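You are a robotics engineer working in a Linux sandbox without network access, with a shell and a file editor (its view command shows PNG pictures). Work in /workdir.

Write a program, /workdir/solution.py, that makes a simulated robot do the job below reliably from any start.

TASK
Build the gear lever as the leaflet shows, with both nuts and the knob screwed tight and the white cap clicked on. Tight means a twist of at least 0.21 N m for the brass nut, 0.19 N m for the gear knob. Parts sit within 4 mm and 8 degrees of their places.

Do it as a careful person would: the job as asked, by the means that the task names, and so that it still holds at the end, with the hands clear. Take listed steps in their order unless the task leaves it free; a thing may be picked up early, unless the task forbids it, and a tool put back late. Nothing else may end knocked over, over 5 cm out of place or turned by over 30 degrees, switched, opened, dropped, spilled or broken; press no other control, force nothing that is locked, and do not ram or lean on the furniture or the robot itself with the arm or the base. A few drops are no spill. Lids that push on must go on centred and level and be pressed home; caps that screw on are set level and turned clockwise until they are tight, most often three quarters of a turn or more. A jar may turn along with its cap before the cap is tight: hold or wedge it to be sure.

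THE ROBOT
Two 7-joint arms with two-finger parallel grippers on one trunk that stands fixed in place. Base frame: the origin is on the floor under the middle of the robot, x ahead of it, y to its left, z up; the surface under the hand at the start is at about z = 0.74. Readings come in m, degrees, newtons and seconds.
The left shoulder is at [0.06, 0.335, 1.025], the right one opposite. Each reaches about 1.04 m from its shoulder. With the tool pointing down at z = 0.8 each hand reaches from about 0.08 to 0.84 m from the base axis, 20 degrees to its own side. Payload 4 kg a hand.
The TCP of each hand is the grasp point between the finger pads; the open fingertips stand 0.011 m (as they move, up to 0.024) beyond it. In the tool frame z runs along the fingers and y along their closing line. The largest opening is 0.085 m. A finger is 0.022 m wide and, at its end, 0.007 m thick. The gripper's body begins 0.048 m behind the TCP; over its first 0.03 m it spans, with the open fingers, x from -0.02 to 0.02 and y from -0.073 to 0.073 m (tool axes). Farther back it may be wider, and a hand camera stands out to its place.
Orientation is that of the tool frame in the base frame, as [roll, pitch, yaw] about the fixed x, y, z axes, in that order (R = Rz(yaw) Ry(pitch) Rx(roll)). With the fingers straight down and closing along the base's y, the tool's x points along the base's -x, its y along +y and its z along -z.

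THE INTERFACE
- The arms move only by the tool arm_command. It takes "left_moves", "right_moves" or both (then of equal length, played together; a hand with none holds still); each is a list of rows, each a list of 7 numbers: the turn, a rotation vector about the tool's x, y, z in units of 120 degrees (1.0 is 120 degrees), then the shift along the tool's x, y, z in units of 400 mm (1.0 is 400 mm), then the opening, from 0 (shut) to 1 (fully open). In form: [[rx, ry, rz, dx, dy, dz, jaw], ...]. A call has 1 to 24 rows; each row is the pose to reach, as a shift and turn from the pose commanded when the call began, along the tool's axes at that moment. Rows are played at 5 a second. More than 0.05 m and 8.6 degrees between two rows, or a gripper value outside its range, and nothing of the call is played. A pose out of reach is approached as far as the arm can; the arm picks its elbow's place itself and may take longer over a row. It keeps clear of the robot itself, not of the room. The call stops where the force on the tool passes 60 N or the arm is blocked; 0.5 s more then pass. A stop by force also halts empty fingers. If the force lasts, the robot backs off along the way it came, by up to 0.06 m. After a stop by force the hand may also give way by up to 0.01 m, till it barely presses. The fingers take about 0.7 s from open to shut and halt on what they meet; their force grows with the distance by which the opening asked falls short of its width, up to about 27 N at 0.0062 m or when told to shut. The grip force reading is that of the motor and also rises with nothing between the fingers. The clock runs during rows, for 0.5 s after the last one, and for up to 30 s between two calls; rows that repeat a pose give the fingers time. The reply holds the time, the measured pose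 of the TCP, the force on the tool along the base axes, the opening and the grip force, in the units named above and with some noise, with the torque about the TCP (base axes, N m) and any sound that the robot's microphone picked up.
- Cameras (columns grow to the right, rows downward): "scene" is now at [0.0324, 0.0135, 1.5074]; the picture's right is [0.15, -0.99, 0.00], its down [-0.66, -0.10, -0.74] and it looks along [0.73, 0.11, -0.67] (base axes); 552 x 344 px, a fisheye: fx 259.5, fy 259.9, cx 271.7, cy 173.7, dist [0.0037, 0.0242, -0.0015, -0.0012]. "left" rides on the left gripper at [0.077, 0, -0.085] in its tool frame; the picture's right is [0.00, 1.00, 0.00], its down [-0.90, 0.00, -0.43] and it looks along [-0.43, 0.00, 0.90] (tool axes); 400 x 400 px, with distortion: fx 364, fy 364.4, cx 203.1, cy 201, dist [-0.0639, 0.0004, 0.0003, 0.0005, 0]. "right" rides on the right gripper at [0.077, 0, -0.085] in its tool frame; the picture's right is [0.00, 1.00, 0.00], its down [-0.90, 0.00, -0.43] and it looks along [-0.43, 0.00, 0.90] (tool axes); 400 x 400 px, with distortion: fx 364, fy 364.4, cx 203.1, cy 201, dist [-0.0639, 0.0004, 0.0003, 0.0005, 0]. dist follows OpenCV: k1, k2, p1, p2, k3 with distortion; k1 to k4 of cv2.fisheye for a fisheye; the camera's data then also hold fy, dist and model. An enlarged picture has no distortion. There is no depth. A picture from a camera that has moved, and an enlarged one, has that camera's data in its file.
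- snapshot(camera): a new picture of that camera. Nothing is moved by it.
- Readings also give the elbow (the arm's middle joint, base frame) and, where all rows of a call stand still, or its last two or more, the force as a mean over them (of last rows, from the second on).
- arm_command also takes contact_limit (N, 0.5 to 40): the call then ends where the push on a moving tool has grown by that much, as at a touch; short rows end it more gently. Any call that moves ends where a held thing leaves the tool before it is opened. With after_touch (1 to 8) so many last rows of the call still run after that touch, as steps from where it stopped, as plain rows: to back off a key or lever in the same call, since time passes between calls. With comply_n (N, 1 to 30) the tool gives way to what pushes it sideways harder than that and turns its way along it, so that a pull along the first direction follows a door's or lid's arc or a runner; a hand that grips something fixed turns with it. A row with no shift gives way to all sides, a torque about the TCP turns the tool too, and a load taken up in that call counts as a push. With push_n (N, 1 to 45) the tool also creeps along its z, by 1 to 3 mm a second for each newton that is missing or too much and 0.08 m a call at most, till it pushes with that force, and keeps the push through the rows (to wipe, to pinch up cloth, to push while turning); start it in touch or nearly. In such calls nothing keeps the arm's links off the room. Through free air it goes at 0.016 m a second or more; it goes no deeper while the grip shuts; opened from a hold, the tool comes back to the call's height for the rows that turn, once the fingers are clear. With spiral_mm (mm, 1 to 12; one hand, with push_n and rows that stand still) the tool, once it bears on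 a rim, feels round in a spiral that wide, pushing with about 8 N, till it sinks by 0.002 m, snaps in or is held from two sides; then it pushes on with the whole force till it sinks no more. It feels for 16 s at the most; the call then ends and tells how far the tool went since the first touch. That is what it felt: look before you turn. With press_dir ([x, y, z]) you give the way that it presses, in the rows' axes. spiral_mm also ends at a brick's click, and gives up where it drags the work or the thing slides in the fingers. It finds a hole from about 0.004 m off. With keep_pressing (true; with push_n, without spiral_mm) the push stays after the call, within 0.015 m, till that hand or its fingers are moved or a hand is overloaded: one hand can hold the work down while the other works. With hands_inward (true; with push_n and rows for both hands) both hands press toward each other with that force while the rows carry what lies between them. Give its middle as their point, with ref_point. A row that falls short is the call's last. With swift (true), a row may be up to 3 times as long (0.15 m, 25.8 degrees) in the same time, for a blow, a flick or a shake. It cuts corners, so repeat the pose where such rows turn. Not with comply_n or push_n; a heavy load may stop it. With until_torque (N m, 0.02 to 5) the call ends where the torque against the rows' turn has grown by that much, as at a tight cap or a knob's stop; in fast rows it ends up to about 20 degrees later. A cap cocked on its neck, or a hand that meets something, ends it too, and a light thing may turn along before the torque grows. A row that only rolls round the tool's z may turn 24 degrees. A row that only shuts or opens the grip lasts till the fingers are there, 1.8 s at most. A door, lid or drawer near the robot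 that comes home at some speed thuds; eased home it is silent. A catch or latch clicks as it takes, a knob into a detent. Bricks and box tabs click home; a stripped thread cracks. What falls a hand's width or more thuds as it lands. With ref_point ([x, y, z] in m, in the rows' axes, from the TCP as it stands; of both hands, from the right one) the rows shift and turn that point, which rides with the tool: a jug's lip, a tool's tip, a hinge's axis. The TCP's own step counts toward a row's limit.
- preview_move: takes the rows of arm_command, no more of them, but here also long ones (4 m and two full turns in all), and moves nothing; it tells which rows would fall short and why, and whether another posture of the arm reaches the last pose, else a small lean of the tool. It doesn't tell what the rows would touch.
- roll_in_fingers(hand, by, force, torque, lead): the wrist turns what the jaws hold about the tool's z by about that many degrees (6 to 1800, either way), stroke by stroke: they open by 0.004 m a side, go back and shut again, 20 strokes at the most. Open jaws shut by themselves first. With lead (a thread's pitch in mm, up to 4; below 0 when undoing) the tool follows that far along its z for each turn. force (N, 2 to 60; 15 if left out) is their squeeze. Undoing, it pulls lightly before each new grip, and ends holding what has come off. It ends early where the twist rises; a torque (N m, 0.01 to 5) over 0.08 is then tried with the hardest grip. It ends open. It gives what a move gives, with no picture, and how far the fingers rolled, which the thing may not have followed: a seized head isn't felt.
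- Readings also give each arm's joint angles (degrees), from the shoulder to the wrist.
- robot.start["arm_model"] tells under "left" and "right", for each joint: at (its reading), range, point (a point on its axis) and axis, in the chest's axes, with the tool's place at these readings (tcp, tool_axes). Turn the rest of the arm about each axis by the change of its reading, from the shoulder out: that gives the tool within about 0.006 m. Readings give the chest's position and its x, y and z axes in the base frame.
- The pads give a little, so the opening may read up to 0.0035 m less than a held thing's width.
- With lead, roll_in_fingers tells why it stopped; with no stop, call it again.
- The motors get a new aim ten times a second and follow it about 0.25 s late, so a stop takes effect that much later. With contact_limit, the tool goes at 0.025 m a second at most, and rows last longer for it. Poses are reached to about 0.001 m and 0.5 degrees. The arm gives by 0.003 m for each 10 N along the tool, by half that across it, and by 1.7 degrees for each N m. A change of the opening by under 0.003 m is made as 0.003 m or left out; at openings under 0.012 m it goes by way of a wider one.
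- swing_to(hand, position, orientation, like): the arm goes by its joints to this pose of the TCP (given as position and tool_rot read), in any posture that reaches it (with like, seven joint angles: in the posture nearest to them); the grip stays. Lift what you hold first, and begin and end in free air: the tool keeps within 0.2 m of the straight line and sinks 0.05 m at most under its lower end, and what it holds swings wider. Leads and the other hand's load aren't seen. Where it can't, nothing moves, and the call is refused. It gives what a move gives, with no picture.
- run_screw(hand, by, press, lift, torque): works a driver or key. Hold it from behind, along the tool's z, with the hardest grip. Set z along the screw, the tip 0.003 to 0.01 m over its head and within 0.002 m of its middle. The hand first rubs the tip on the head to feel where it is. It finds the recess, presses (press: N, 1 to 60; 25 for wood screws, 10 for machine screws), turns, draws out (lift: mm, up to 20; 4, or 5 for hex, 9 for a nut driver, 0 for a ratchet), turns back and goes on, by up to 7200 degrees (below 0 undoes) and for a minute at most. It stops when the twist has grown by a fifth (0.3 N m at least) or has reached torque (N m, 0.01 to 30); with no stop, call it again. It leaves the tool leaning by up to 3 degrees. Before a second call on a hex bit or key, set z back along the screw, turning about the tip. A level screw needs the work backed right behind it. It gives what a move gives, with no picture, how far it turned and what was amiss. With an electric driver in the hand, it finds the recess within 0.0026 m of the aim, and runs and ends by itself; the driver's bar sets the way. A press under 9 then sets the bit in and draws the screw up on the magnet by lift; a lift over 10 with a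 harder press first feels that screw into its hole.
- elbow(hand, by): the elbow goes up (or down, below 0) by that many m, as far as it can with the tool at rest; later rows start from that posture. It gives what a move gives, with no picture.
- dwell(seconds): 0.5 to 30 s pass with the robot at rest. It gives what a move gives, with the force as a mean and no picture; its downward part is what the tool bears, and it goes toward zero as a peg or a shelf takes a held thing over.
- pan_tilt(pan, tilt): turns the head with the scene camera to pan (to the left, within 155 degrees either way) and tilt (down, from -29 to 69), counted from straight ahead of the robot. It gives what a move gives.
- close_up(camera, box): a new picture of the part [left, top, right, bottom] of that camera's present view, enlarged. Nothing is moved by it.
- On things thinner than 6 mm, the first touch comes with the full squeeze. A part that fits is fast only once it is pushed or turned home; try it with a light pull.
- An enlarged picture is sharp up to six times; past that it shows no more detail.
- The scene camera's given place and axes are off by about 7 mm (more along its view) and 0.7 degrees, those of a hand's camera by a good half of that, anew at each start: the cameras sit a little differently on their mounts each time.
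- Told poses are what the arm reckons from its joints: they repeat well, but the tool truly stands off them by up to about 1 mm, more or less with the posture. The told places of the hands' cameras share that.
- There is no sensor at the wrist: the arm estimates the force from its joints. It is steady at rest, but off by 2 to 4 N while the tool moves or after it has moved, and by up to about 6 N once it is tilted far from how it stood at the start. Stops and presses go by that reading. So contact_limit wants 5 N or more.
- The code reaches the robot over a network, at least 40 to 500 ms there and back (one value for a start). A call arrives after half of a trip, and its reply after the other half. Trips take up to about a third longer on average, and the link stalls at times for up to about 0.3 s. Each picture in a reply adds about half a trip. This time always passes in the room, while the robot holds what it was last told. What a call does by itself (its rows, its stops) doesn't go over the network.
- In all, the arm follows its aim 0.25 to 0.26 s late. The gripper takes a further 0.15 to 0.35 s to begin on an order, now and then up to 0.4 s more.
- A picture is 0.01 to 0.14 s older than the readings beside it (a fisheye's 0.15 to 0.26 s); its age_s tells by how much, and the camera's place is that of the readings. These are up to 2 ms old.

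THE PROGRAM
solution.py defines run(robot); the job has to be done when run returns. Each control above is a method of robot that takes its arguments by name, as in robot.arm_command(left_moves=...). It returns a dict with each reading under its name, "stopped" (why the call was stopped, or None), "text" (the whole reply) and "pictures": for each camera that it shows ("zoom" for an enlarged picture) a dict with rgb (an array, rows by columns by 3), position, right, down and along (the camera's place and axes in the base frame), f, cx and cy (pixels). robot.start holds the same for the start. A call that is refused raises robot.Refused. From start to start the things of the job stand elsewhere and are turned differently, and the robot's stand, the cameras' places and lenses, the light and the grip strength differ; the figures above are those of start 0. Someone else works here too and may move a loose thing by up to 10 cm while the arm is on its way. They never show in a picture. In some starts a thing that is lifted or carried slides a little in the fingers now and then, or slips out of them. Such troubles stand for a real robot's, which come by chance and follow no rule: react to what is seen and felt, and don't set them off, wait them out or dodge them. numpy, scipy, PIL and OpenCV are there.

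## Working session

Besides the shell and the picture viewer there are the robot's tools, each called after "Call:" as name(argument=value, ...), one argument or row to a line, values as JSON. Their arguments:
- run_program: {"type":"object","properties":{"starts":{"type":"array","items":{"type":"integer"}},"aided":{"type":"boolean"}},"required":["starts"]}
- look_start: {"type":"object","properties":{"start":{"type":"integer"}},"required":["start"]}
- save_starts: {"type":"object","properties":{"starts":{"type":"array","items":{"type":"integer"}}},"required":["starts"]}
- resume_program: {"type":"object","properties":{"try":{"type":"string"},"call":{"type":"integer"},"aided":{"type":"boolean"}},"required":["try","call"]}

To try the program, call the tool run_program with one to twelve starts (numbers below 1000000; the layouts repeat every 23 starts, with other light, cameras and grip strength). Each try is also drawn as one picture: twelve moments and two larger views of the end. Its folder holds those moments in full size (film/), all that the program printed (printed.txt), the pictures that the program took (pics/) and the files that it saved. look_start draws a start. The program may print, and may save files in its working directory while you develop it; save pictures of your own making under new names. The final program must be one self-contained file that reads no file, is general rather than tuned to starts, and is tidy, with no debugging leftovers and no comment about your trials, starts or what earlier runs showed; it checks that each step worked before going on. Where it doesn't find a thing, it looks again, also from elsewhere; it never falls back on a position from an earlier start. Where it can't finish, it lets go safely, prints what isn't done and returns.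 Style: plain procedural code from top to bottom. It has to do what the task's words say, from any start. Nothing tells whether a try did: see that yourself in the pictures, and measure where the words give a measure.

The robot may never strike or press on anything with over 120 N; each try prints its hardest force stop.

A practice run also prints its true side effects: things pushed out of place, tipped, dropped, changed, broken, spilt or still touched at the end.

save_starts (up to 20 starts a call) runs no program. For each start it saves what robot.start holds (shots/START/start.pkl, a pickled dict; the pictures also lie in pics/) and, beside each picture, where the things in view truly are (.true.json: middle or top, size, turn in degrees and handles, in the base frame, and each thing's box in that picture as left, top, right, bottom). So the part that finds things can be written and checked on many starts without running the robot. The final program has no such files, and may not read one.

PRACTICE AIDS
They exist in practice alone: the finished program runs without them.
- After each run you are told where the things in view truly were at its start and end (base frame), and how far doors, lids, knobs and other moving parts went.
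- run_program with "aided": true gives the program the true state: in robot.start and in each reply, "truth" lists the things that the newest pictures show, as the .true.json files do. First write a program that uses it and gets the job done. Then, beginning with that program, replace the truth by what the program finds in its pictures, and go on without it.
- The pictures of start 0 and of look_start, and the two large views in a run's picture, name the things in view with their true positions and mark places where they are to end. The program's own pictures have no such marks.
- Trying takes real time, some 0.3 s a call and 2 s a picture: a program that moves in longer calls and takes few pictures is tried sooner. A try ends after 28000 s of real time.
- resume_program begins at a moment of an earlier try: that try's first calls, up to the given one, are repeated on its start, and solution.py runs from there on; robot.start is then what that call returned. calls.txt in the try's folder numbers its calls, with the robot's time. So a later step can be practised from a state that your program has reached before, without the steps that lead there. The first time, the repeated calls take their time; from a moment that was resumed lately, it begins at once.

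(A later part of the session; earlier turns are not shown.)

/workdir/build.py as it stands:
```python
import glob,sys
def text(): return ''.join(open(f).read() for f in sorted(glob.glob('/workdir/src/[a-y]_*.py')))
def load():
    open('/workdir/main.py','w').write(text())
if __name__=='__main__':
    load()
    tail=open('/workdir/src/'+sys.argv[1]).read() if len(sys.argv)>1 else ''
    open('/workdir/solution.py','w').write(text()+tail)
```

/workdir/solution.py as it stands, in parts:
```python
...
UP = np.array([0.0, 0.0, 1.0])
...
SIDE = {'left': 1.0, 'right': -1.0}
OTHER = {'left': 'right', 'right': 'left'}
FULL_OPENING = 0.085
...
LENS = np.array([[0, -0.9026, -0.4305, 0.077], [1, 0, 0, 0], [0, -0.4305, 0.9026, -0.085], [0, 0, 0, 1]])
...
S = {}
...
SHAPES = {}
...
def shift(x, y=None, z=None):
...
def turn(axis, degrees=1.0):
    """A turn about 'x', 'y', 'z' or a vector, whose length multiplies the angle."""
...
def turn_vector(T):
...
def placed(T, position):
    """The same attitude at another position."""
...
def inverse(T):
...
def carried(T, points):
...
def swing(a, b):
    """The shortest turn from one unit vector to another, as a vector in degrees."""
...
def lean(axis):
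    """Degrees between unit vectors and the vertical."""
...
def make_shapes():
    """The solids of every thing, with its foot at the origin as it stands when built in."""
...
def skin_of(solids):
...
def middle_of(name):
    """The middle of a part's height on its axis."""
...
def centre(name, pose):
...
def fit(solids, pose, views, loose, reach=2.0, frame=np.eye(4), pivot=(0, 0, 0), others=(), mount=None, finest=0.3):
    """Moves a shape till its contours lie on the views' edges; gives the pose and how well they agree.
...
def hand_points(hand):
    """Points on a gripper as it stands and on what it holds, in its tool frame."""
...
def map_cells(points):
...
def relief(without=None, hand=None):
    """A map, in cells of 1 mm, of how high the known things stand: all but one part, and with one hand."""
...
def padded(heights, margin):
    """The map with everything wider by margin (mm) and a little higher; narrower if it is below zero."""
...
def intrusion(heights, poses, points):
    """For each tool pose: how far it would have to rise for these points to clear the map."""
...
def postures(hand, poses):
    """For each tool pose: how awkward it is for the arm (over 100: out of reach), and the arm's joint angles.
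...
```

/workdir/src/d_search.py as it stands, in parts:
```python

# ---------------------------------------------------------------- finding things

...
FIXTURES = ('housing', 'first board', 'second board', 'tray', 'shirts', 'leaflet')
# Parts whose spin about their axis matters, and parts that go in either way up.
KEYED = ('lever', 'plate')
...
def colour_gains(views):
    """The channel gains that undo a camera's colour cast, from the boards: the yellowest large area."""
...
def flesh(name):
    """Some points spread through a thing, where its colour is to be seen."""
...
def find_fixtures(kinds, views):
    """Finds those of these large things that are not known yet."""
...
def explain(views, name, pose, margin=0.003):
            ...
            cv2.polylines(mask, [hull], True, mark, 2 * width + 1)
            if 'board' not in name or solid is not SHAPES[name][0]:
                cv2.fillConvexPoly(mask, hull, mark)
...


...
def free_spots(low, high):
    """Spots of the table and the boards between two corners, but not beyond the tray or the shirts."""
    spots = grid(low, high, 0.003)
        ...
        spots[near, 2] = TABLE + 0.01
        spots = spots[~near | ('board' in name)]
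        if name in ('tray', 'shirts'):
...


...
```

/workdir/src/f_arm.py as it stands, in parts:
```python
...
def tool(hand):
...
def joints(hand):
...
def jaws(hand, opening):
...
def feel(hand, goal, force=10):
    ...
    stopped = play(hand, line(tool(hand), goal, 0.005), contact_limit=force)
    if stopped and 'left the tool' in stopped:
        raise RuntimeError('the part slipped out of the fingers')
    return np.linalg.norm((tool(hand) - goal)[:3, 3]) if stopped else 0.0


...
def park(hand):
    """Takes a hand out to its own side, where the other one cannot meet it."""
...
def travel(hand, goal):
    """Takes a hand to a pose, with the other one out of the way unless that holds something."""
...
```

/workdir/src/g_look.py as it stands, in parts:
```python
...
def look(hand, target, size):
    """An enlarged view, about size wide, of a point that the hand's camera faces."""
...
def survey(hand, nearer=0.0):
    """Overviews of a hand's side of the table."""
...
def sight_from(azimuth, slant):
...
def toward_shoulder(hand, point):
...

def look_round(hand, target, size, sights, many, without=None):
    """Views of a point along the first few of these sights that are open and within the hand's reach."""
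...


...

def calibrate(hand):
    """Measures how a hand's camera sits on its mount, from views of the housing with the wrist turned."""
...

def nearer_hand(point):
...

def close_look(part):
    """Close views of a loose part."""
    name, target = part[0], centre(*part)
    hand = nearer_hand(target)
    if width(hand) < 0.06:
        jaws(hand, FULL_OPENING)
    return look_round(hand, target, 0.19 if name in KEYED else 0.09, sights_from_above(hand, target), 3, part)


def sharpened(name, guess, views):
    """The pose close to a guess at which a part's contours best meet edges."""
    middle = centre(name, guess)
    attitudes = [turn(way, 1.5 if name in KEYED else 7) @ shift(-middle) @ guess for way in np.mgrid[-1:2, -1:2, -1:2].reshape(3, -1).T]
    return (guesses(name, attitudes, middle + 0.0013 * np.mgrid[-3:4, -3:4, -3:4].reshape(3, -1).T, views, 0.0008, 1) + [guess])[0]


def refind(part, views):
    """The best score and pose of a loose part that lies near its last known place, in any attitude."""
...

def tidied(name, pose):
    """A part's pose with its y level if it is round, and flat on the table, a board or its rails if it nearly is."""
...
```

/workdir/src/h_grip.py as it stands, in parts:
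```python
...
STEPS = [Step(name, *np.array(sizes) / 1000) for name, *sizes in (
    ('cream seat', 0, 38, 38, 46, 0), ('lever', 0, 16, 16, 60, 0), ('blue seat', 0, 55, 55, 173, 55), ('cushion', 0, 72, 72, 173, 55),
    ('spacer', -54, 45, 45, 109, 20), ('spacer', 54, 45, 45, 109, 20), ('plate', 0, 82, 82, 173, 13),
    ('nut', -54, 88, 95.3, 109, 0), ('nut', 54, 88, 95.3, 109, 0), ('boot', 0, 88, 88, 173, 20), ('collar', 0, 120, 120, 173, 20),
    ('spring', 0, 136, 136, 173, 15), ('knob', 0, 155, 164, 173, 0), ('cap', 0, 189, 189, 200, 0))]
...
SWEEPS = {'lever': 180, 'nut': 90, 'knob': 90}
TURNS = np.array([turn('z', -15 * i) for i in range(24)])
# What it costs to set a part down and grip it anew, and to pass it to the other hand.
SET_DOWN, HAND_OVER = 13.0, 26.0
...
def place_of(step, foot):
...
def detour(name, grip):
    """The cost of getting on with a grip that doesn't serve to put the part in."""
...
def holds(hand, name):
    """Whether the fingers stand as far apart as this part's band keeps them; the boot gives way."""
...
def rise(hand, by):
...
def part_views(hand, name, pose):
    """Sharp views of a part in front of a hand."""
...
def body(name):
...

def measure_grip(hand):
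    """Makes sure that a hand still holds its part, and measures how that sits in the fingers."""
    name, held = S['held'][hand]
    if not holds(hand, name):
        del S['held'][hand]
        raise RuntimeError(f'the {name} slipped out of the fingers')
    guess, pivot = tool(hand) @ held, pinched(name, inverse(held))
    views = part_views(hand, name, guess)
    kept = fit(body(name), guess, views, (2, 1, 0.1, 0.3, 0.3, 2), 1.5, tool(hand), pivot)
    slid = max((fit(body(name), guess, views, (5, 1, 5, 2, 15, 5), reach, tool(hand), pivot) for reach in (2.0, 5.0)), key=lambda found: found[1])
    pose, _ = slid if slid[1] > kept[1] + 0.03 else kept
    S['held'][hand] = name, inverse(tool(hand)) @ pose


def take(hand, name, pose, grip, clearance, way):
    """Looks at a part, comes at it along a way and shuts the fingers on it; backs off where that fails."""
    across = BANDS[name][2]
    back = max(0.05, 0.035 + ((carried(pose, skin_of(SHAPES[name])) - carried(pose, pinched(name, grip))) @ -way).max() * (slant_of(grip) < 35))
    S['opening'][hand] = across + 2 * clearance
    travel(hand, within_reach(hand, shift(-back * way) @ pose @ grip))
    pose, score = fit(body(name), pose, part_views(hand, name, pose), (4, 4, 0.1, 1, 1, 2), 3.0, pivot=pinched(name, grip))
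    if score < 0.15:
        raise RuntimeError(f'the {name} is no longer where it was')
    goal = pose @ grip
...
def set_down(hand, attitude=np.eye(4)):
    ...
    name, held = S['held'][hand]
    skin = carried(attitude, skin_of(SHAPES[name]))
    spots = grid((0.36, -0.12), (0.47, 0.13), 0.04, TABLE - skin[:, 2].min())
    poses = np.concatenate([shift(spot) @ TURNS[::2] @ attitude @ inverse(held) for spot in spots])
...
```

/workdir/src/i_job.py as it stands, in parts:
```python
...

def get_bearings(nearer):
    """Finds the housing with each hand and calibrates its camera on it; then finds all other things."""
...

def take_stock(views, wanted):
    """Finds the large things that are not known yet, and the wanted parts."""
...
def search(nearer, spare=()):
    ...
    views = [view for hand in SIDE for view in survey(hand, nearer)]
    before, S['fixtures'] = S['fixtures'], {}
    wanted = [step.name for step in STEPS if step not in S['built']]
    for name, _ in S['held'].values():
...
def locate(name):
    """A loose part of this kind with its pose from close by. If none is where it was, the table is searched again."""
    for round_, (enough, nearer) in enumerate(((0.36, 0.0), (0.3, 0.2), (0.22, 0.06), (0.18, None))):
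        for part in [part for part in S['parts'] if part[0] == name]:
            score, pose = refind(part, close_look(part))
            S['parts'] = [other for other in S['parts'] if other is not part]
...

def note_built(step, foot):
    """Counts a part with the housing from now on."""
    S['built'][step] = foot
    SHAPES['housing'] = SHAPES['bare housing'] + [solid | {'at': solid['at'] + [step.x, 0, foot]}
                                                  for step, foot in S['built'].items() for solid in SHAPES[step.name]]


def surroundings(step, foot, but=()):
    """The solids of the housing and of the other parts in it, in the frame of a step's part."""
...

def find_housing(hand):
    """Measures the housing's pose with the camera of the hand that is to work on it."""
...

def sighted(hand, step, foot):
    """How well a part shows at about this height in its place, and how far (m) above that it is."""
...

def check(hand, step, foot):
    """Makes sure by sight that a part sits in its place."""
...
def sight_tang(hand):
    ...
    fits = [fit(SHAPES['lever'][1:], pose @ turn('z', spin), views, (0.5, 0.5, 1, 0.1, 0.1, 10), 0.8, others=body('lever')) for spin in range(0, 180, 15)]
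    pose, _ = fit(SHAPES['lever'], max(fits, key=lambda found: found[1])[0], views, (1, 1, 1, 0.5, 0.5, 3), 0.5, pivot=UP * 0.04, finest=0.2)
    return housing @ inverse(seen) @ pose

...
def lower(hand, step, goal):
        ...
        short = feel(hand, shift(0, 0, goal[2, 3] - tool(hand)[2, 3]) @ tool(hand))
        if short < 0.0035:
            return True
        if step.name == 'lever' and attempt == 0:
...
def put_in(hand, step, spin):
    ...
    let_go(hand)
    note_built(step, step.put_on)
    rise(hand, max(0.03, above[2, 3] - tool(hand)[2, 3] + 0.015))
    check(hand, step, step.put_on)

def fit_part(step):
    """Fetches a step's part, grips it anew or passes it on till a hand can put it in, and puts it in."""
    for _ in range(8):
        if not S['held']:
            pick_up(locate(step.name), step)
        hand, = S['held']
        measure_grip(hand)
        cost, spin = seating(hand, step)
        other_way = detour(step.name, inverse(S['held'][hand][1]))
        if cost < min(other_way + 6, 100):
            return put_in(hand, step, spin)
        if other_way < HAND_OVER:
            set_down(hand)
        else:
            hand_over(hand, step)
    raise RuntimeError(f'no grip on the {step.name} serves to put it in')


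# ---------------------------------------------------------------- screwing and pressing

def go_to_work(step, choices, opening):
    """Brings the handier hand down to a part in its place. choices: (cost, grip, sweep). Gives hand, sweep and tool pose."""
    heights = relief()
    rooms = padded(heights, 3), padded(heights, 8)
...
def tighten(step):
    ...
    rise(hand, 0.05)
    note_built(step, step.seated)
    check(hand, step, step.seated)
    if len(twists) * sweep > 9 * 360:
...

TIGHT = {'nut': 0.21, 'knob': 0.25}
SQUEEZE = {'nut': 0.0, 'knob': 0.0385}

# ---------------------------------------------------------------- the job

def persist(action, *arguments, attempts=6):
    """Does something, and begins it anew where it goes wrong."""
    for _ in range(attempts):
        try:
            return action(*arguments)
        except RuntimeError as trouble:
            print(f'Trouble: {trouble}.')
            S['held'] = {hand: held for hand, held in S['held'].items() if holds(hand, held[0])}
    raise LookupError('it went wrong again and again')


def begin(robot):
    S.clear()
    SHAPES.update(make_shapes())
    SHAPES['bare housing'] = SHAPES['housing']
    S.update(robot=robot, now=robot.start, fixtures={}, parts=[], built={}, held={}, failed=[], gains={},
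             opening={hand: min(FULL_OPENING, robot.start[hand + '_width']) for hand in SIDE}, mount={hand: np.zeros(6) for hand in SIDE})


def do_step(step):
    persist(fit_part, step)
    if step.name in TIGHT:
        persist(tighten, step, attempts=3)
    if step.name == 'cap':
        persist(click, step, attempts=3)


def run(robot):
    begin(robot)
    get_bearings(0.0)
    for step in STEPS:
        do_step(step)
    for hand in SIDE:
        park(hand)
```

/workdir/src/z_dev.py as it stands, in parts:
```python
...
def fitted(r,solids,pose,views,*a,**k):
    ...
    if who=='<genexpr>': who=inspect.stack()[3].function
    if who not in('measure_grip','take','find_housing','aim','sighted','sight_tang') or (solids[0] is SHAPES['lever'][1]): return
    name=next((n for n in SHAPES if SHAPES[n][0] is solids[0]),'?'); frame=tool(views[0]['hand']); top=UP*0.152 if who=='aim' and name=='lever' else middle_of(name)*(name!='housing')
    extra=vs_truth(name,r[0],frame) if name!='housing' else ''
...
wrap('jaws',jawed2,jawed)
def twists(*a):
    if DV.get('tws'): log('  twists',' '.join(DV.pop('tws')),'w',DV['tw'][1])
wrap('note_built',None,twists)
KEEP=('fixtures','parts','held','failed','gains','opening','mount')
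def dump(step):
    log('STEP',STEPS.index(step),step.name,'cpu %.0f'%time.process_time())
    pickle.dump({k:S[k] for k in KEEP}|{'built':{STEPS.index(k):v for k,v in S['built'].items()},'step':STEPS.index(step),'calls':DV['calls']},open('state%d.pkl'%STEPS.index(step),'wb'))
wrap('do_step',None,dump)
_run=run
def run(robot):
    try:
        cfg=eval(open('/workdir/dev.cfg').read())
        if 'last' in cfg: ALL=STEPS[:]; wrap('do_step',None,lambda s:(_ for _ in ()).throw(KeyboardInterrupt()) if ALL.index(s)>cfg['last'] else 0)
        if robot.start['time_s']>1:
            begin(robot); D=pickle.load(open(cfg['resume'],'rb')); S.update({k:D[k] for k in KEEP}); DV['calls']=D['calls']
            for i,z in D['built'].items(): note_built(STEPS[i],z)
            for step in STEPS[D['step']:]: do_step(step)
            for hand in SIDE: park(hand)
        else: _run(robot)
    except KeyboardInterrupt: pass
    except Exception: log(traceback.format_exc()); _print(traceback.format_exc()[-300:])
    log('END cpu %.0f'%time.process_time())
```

```bash
cd /workdir; python3 - <<'E'
def sub(f,a,b,n=1):
    s=open('src/'+f).read(); assert s.count(a)>=1,(f,a); open('src/'+f,'w').write(s.replace(a,b) if n==0 else s.replace(a,b,n))
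def between(f,first,last,new):
    s=open('src/'+f).read(); a=s.index(first); b=s.index(last,a) if last else len(s); open('src/'+f,'w').write(s[:a]+new+s[b:])
between('g_look.py','def look_round','def calibrate','''def open_first(sights, points, without=None):
    """The sights, with those last along which known things hide some of these points."""
    heights = relief(without)
    rays = points[:, None] + np.array(sights)[:, None, None] * np.arange(0.008, 0.2, 0.002)[:, None]
    hidden = ((heights[map_cells(rays)] > rays[..., 2]).sum(2) > 3).mean(1)
    return [sights[i] for i in np.argsort(np.maximum(hidden, 0.15), kind='stable')]


def look_round(hand, target, size, sights, many):
    """Views of a point along the first few sights that are within the hand's reach; these are used up."""
    views, clear = [], padded(relief(hand=OTHER[hand]), 22)
    ranges = np.repeat(max(0.26 if S['held'] else 0.2, 1.4 * size) + np.array([0, 0.05, 0.12]), 12)
    while sights and len(views) < many:
        sight = sights.pop(0)
        poses = [shift(target + sight * distance) @ turn(swing(UP, -sight)) @ turn('z', 30 * i) @ inverse(LENS) for i, distance in enumerate(ranges)]
        cost, angles = postures(hand, poses)
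        cost += 15 * ranges + np.abs(angles - joints(hand)).max(1) / 100 + np.abs(angles[:, 6]) / 200
        cost += 100 * (intrusion(clear, poses, hand_points(hand)) > 0)
        if cost.min() < 100:
            with suppress(RuntimeError):
                travel(hand, poses[cost.argmin()])
                views.append(look(hand, target, size))
    return views


''')
between('g_look.py','def close_look','def sharpened','')
between('g_look.py','def tidied','def tidied','''def close_look(part):
    """The score and pose of a loose part from close by; one that shows poorly is looked at from more sides."""
    name, target = part[0], centre(*part)
    hand, size = nearer_hand(target), 0.19 if name in KEYED else 0.09
    sights = [sight_from(toward_shoulder(hand, target) + side, slant) for side, slant in
              ((-65, 38), (0, 12), (65, 38), (0, 42), (-30, 30), (30, 30), (-120, 22), (120, 22), (-90, 20), (90, 20), (0, 25))]
    sights = open_first(sights, np.maximum(carried(part[1], flesh(name)), [0, -9, target[2]]), part)
    S['opening'][hand] = FULL_OPENING
    views = look_round(hand, target, size, sights, 3)
    score, pose = refind(part, views)
    if 0.15 < score < 0.48:
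        score, pose = refind((name, pose), views + look_round(hand, centre(name, pose), size, sights, 3))
    return score, pose


''')
sub('d_search.py',"if 'board' not in name or solid is not SHAPES[name][0]:","if name not in SUPPORTS or solid is not SHAPES[name][0]:")
sub('d_search.py',"# Parts whose spin","SUPPORTS = FIXTURES[:3]\n# Parts whose spin")
sub('d_search.py',"spots = spots[~near | ('board' in name)]","spots = spots[~near | (name in SUPPORTS)]")
sub('d_search.py','"""Spots of the table and the boards between two corners','"""Spots of the table, the boards and the housing\'s base between two corners')
between('h_grip.py','def measure_grip','def take','''def measure_grip(hand):
    """Makes sure that a hand still holds its part, and measures how that sits in the fingers; gives how well it shows."""
    name, held = S['held'][hand]
    if not holds(hand, name):
        raise RuntimeError(f'the {name} slipped out of the fingers')
    guess, pivot = tool(hand) @ held, pinched(name, inverse(held))
    views = part_views(hand, name, guess)
    pose, score = fit(body(name), guess, views, (2, 1, 0.1, 0.3, 0.3, 2), 1.5, tool(hand), pivot)
    slides = [(0, 0, 0), (0, 0, 0.004)] + [(tilt, x, z) for tilt in (0, -8, 8, -20, 20, -40, 40) for x in (0, -0.005, 0.005) for z in (0, 0.008)]
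    for i, (tilt, x, z) in enumerate(slides):
        if i < 2 or score < 0.5:
            slid = guess @ shift(pivot) @ turn(held[1, :3], tilt) @ shift(-pivot)
            slid = fit(body(name), shift(tool(hand)[:3, :3] @ [x, 0, z]) @ slid, views, (5, 1, 5, 2, 15, 5), 5.0 if i == 1 else 2.0, tool(hand), pivot)
            pose, score = slid if slid[1] > score + 0.03 else (pose, score)
    S['held'][hand] = name, inverse(tool(hand)) @ pose
    return score


''')
sub('h_grip.py',"    if score < 0.15:\n","    if score < 0.32 - 0.05 * S['troubles']:\n")
sub('f_arm.py',"""    if stopped and 'left the tool' in stopped:
        raise RuntimeError('the part slipped out of the fingers')
""","")
sub('h_grip.py',"TURNS = np","""# For the parts that are screwed on: the opening asked of the fingers, and the twist (N m) that counts as tight.
SQUEEZE = {'nut': 0.0, 'knob': 0.0385}
TIGHT = {'nut': 0.23, 'knob': 0.3}
TURNS = np""")
between('i_job.py','def get_bearings','def take_stock','''def get_bearings():
    """Finds the housing with each hand and calibrates its camera on it; then finds all other things."""
    views = []
    for hand in SIDE:
        own = survey(hand, 0.06 * (S['troubles'] % 3))
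        S['gains'][hand] = colour_gains(own)
        find_fixtures(['housing'], own)
        if 'housing' not in S['fixtures']:
            raise RuntimeError('the housing is not to be seen')
        calibrate(hand)
        views += own
    take_stock(views, [step.name for step in STEPS])


''')
sub('i_job.py',"""    before, S['fixtures'] = S['fixtures'], {}
""","""    before = S['fixtures']
    S['fixtures'] = {name: pose for name, pose in before.items() if fit(SHAPES[name][:1], pose, views, (2, 2, 0.1, 0.01, 0.01, 1))[1] > 0.3}
""")
sub('i_job.py',"score, pose = refind(part, close_look(part))","score, pose = close_look(part)")
sub('i_job.py',"((0.36, 0.0), (0.3, 0.2), (0.22, 0.06), (0.18, None))","((0.33, 0.0), (0.3, 0.2), (0.25, 0.06), (0.2, None))")
between('i_job.py','def note_built','def surroundings','''def note_built(step, foot):
    """Counts a part with the housing from now on, at this height; with None, no longer."""
    S['built'] = {other: z for other, z in (S['built'] | {step: foot}).items() if z is not None}
    SHAPES['housing'] = SHAPES['bare housing'] + [solid | {'at': solid['at'] + [other.x, 0, z]} for other, z in S['built'].items() for solid in SHAPES[other.name]]


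''')
between('i_job.py','def surroundings','def find_housing','''def surroundings(step, foot):
    """The solids of the housing and of the other parts in it, in the frame of a step's part."""
    solids = [(solid, 0.0, 0.0) for solid in SHAPES['bare housing']]
    solids += [(solid, other.x, z) for other, z in S['built'].items() if other != step for solid in SHAPES[other.name]]
    return [solid | {'at': solid['at'] + [x - step.x, 0, z - foot]} for solid, x, z in solids]


''')
between('i_job.py','def sighted','# ------','''def shows(step, foot, views):
    """Whether these views show a part at this height in its place."""
    place, others = place_of(step, foot), surroundings(step, foot)
    pose, score = fit(body(step.name), place, views, (2, 2, 2, 2, 2, 1), 2.0, pivot=middle_of(step.name), others=others)
    return score > 0.36 and np.linalg.norm(centre(step.name, pose) - centre(step.name, place)) < 0.004


def in_place(step, foot):
    """Whether a part sits at this height in its place, to a look from several sides."""
    target = centre(step.name, place_of(step, foot))
    hand = nearer_hand(target)
    sights = [sight_from(toward_shoulder(hand, target) + side, slant) for slant in (50, 30) for side in (-50, 0, 50, -90, 90)]
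    S['opening'][hand] = FULL_OPENING
    views = look_round(hand, target, 0.19, open_first(sights, target[None] + UP * 0.03), 3)
    pose, score = fit(SHAPES['housing'], S['fixtures']['housing'], views, (5, 5, 0.01, 0.01, 0.01, 3), 4.0)
    if score > 0.3:
        S['fixtures']['housing'] = pose
    return shows(step, foot, views)


def check(hand, step, foot):
    """Makes sure by sight that a part sits in its place."""
    note_built(step, foot)
    if not shows(step, foot, part_views(hand, step.name, place_of(step, foot))) and not in_place(step, foot):
        note_built(step, None)
        raise RuntimeError(f'the {step.name} does not show in its place')


''')
sub('i_job.py',"""    pose, _ = fit(SHAPES['lever'], max(fits, key=lambda found: found[1])[0], views, (1, 1, 1, 0.5, 0.5, 3), 0.5, pivot=UP * 0.04, finest=0.2)
""","""    pose, score = fit(SHAPES['lever'], max(fits, key=lambda found: found[1])[0], views, (1, 1, 1, 0.5, 0.5, 3), 0.5, pivot=UP * 0.04, finest=0.2)
    if score < 0.3:
        raise RuntimeError('the tang does not show over its slot')
""")
sub('i_job.py',"        if short < 0.0035:\n","        if short < 0.0035 or not holds(hand, step.name):\n")
sub('i_job.py',"""    note_built(step, step.put_on)
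    rise(hand, max""","    rise(hand, max")
between('i_job.py','def fit_part','# ------','''def fit_part(step):
    """Fetches a step's part, grips it anew or passes it on till a hand can put it in, and puts it in."""
    if S.pop('dropped', False) and in_place(step, step.put_on):
        return note_built(step, step.put_on)
    for _ in range(8):
        if not S['held']:
            pick_up(locate(step.name), step)
        hand, = S['held']
        if measure_grip(hand) < 0.2:
            set_down(hand, tool(hand) @ S['held'][hand][1])
            continue
        cost, spin = seating(hand, step)
        other_way = detour(step.name, inverse(S['held'][hand][1]))
        if cost < min(other_way + 6, 100):
            return put_in(hand, step, spin)
        if other_way < HAND_OVER:
            set_down(hand)
        else:
            hand_over(hand, step)
    raise RuntimeError(f'no grip on the {step.name} serves to put it in')


''')
sub('h_grip.py',"    skin = carried(attitude, skin_of(SHAPES[name]))\n","    attitude = placed(attitude, np.zeros(3)) @ shift(-middle_of(name))\n    skin = carried(attitude, skin_of(SHAPES[name]))\n")
sub('i_job.py',"""    note_built(step, step.seated)
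    check(hand""","    check(hand")
between('i_job.py',"TIGHT = {'nut'",None,'''# ---------------------------------------------------------------- the job

def persist(action, *arguments):
    """Does something, and begins it anew where it goes wrong."""
    S['failed'] = []
    for S['troubles'] in range(8):
        try:
            return action(*arguments)
        except RuntimeError as trouble:
            print(f'Trouble: {trouble}.')
        for hand, (name, _) in list(S['held'].items()):
            jaws(hand, 0.0)
            if not holds(hand, name):
                let_go(hand)
                S['dropped'] = True
    raise LookupError('it went wrong again and again')


def build_in(step):
    if step not in S['built']:
        fit_part(step)
    if step.name in TIGHT:
        tighten(step)
    if step.name == 'cap':
        click(step)


def begin(robot):
    S.clear()
    SHAPES.update(make_shapes())
    SHAPES['bare housing'] = SHAPES['housing']
    S.update(robot=robot, now=robot.start, fixtures={}, parts=[], built={}, held={}, gains={},
             opening={hand: FULL_OPENING for hand in SIDE}, mount={hand: np.zeros(6) for hand in SIDE})


def clear_hands():
    for hand in SIDE:
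        with suppress(RuntimeError):
            if hand in S['held']:
                set_down(hand, tool(hand) @ S['held'][hand][1])
        with suppress(RuntimeError):
            park(hand)


def run(robot):
    begin(robot)
    steps = list(STEPS)
    try:
        persist(get_bearings)
        while steps:
            persist(build_in, steps[0])
            steps.pop(0)
        print('The gear lever is built.')
    except LookupError as reason:
        print(f'Given up, as {reason}. Not done: ' + ', '.join(step.name for step in steps) + '.')
    clear_hands()
''')
# dev tail
sub('z_dev.py',"'sighted','sight_tang')","'shows','in_place','sight_tang')")
sub('z_dev.py',"    name=next((n","    if who=='measure_grip' and inspect.stack()[2].frame.f_locals.get('i',0)>1 and r[1]<inspect.stack()[2].frame.f_locals['score']+0.03: return\n    if not views: return log('  no views',who)\n    name=next((n")
between('z_dev.py',"def twists(*a)",None,'''def twists(*a):
    if DV.get('tws'): log('  twists',' '.join(DV.pop('tws')),'w',DV['tw'][1])
wrap('note_built',None,twists)
_arrive=arrive
def arrive(hand,poses):
    j=joints(hand)
    try: _arrive(hand,poses)
    except RuntimeError as e:
        m=inverse(poses[-1])@tool(hand); log('  ARRIVE',str(e)[:60],[f.function for f in inspect.stack()[1:6] if f.function!='g'],'miss',mm(m[:3,3],0),turn_vector(m).round(),'from',j,'to',joints(hand),'goal',mm(poses[-1][:3,3],0),poses[-1][:3,2].round(2),postures(hand,poses[-1:])); raise
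wrap('go_to_work',lambda r,s,c,o:log('  work',r[0],'sweep',r[1],'lean %.0f'%lean(-r[2][:3,2]),joints(r[0])))
KEEP=('fixtures','parts','held','gains','opening','mount')
def dump(action,step=None):
    if step is None: return
    log('STEP',STEPS.index(step),step.name,'cpu %.0f'%time.process_time())
    pickle.dump({k:S[k] for k in KEEP}|{'built':{STEPS.index(k):v for k,v in S['built'].items()},'step':STEPS.index(step),'calls':DV['calls']},open('state%d.pkl'%STEPS.index(step),'wb'))
    if STEPS.index(step)>DV['cfg'].get('last',99): raise KeyboardInterrupt
wrap('persist',None,dump)
_run=run
def run(robot):
    try:
        cfg=DV['cfg']=eval(open('/workdir/dev.cfg').read())
        if robot.start['time_s']>1:
            import glob
            f=min(glob.glob(cfg['resume']),key=lambda f:f.split('_start')[1].split('/')[0]!=os.getcwd().split('_start')[1])
            begin(robot); D=pickle.load(open(f,'rb')); S.update({k:D[k] for k in KEEP}); DV['calls']=D['calls']
            for i,z in D['built'].items(): note_built(STEPS[i],z)
            for step in STEPS[D['step']:]: persist(build_in,step)
            clear_hands()
        else: _run(robot)
    except KeyboardInterrupt: pass
    except Exception: log(traceback.format_exc()); _print(traceback.format_exc()[-300:])
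    import resource
    log('END cpu %.0f'%time.process_time(),'MB',resource.getrusage(0).ru_maxrss//1000)
''')
E
python3 build.py z_dev.py; echo "{}" > dev.cfg; python3 -m pyflakes solution.py 2>/dev/null | head; cat /tmp/p2.py
```

```text
import sys; sys.path.insert(0,'/workdir')
from dbg import *
cv2.setNumThreads(1)
SC=pickle.load(open('/workdir/scenes.pkl','rb'))
class R: start=pickle.load(open('/workdir/shots/0/start.pkl','rb'))
for s in map(int,sys.argv[1].split(',')):
    begin(R); S['fixtures']=SC[s]['fixtures']; S['parts']=[(n,tidied(n,p)) for n,p in SC[s]['parts']]
    print('start',s)
    for step in STEPS:
        c=[p for p in S['parts'] if p[0]==step.name]
        if c and (len(sys.argv)<3 or step.name in sys.argv[2].split(',')):
            t=time.time()
            try:
                hand,pose,grip,cl=choose_pick(c[0],step); T=pose@grip
                S['held']={hand:(step.name,inverse(grip))}; 
                cost,spin=seating(hand,step); d=detour(step.name,grip)
                msg='%-10s tilt%4.0f %-5s slant%4.0f lean%3.0f h%4.1f cl%.0f seat %.1f det %.0f'%(step.name,lean(pose[:3,2]),hand,slant_of(grip),lean(-T[:3,2]),carried(grip,UP*fingertip(BANDS[step.name][2]))[2]*1000,cl*1000,cost,d)
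                S['parts']=[p for p in S['parts'] if p is not c[0]]
                for k in range(3):
                  if cost>min(d+6,100) and d>=HAND_OVER:
                    given,g2=choose_meeting(hand,step); P=given@inverse(grip); hand=OTHER[hand]; grip=g2; S['held']={hand:(step.name,inverse(grip))}
                    cost,spin=seating(hand,step); d=detour(step.name,grip)
                    msg+='\n     -> meet axis %s giver z %s taker z %s slant %.0f h%.0f seat %.1f'%(P[:3,2].round(1),given[:3,2].round(1),(P@g2)[:3,2].round(1),slant_of(g2),carried(grip,UP*fingertip(BANDS[step.name][2]))[2]*1000,cost)
                print(msg,'%.1fs'%(time.time()-t))
            except RuntimeError as e: print(step.name,e)
            S['held']={}
        if c: S['parts']=[p for p in S['parts'] if p is not c[0]]
        note_built(step,step.seated)
```

```bash
cd /workdir; free -m; python3 - <<'E'
def sub(f,a,b,n=1):
    s=open('src/'+f).read(); assert s.count(a)>=1,(f,a); open('src/'+f,'w').write(s.replace(a,b) if n==0 else s.replace(a,b,n))
sub('i_job.py',"S.pop('dropped', False)","S.pop('astray', False)")
sub('i_job.py',"S['dropped'] = True","S['astray'] = True")
sub('i_job.py',"        note_built(step, None)\n","        note_built(step, None)\n        S['astray'] = True\n")
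E
python3 build.py z_dev.py; sed -i "s/begin(R); /begin(R); S['failed']=[]; /" /tmp/p2.py; sed "s/tidied(n,p)) for/tidied(n,(lambda q:shift(0,0,0.75-carried(q,skin_of(SHAPES[n]))[:,2].min())@q)(placed(turn('y',int(sys.argv[3])),centre(n,p))@shift(-middle_of(n))))) for/" /tmp/p2.py > /tmp/p3.py; N="cream seat,blue seat,cushion,plate,nut,boot,collar,spring,knob,cap"; python3 /tmp/p3.py 0 "$N" 180;  python3 /tmp/p3.py 0 "$N" 90
```

```text
               total        used        free      shared  buff/cache   available
Mem:            3984         328        3692          13         174        3655
Swap:              0           0           0
start 0
cream seat tilt 180 left  slant 180 lean  0 h14.5 cl9 seat 366.2 det 26
     -> meet axis [-0. -1.  0.] giver z [-0. -1.  0.] taker z [ 0.  1. -0.] slant 0 h6 seat 0.3 0.6s
blue seat  tilt 180 left  slant 180 lean  0 h14.5 cl9 seat 370.0 det 26
     -> meet axis [-0. -1.  0.] giver z [-0. -1.  0.] taker z [ 0.  1. -0.] slant 0 h-1 seat 5.0 0.6s
cushion    tilt   0 left  slant   0 lean  0 h 2.5 cl9 seat 3.8 det 13 0.4s
plate there is no room to grip the plate
nut        tilt 180 right slant 180 lean  0 h13.5 cl9 seat 385.3 det 26
     -> meet axis [0. 1. 0.] giver z [0. 1. 0.] taker z [-0. -1. -0.] slant 0 h1 seat 107.9 0.7s
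nut        tilt 180 right slant 180 lean  0 h13.5 cl9 seat 386.7 det 26
     -> meet axis [0. 1. 0.] giver z [0. 1. 0.] taker z [-0. -1. -0.] slant 0 h1 seat 2.7 0.7s
boot       tilt 180 right slant 180 lean  0 h14.0 cl9 seat 369.8 det 26
     -> meet axis [0. 1. 0.] giver z [0. 1. 0.] taker z [-0. -1. -0.] slant 0 h-1 seat 3.5 0.6s
collar     tilt 180 right slant 180 lean  0 h16.0 cl3 seat 368.9 det 26
     -> meet axis [0. 1. 0.] giver z [0. 1. 0.] taker z [-0. -1. -0.] slant 0 h5 seat 3.3 0.6s
spring     tilt   0 right slant   0 lean  0 h 3.0 cl9 seat 3.9 det 13 0.4s
knob       tilt 180 right slant 165 lean 15 h28.8 cl9 seat 376.8 det 26
     -> meet axis [0. 1. 0.] giver z [-0.1  1.  -0.2] taker z [-0. -1. -0.] slant 0 h14 seat 3.7 0.6s
cap        tilt 180 right slant 180 lean  0 h 8.8 cl9 seat 365.7 det 26
     -> meet axis [0. 1. 0.] giver z [0. 1. 0.] taker z [-0. -1. -0.] slant 0 h3 seat 5.1 0.6s
start 0
cream seat tilt  90 left  slant  90 lean  0 h 8.5 cl9 seat 227.4 det 26
     -> meet axis [-0.  -0.5  0.9] giver z [-0.3 -0.8 -0.5] taker z [ 0.   0.5 -0.9] slant 0 h6 seat 0.3 0.6s
blue seat  tilt  90 left  slant  90 lean  0 h 8.5 cl9 seat 126.6 det 26
     -> meet axis [-0.  -0.5  0.9] giver z [-0.3 -0.8 -0.5] taker z [ 0.   0.5 -0.9] slant 0 h-1 seat 5.0 0.5s
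cushion    tilt  90 right slant  30 lean 60 h-0.7 cl9 seat 7.8 det 126 0.3s
plate      tilt  90 left  slant  90 lean  0 h11.5 cl3 seat 126.3 det 26
     -> meet axis [-0.  -0.5  0.9] giver z [-0.3 -0.8 -0.5] taker z [ 0.   0.5 -0.9] slant 0 h6 seat 4.4 0.8s
nut        tilt  90 right slant  90 lean  0 h 9.5 cl9 seat 335.4 det 26
     -> meet axis [0.  0.5 0.9] giver z [-0.3  0.8 -0.5] taker z [-0.  -0.5 -0.9] slant 0 h1 seat 107.9 0.8s
nut        tilt  90 right slant  90 lean 15 h 9.5 cl9 seat 241.6 det 26
     -> meet axis [0.  0.5 0.9] giver z [-0.3  0.8 -0.5] taker z [-0.  -0.5 -0.9] slant 0 h1 seat 2.7 0.7s
boot       tilt  90 right slant 105 lean 15 h 6.6 cl9 seat 230.0 det 26
     -> meet axis [0.  0.5 0.9] giver z [-0.2  0.9 -0.2] taker z [-0.  -0.5 -0.9] slant 0 h-1 seat 3.5 0.5s
collar     tilt  90 right slant  90 lean  0 h14.0 cl9 seat 122.6 det 26
     -> meet axis [0.  0.5 0.9] giver z [-0.3  0.8 -0.5] taker z [-0.  -0.5 -0.9] slant 0 h5 seat 3.3 0.5s
spring     tilt  90 left  slant  45 lean 45 h10.4 cl9 seat 113.6 det 14 0.4s
knob       tilt  90 right slant 105 lean 15 h25.3 cl9 seat 239.3 det 26
     -> meet axis [0.  0.5 0.9] giver z [-0.2  0.9 -0.2] taker z [-0.  -0.5 -0.9] slant 0 h14 seat 3.7 0.6s
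cap        tilt  90 right slant  90 lean  0 h 4.8 cl9 seat 222.8 det 26
     -> meet axis [0.  0.5 0.9] giver z [-0.3  0.8 -0.5] taker z [-0.  -0.5 -0.9] slant 0 h3 seat 5.1 0.7s
```

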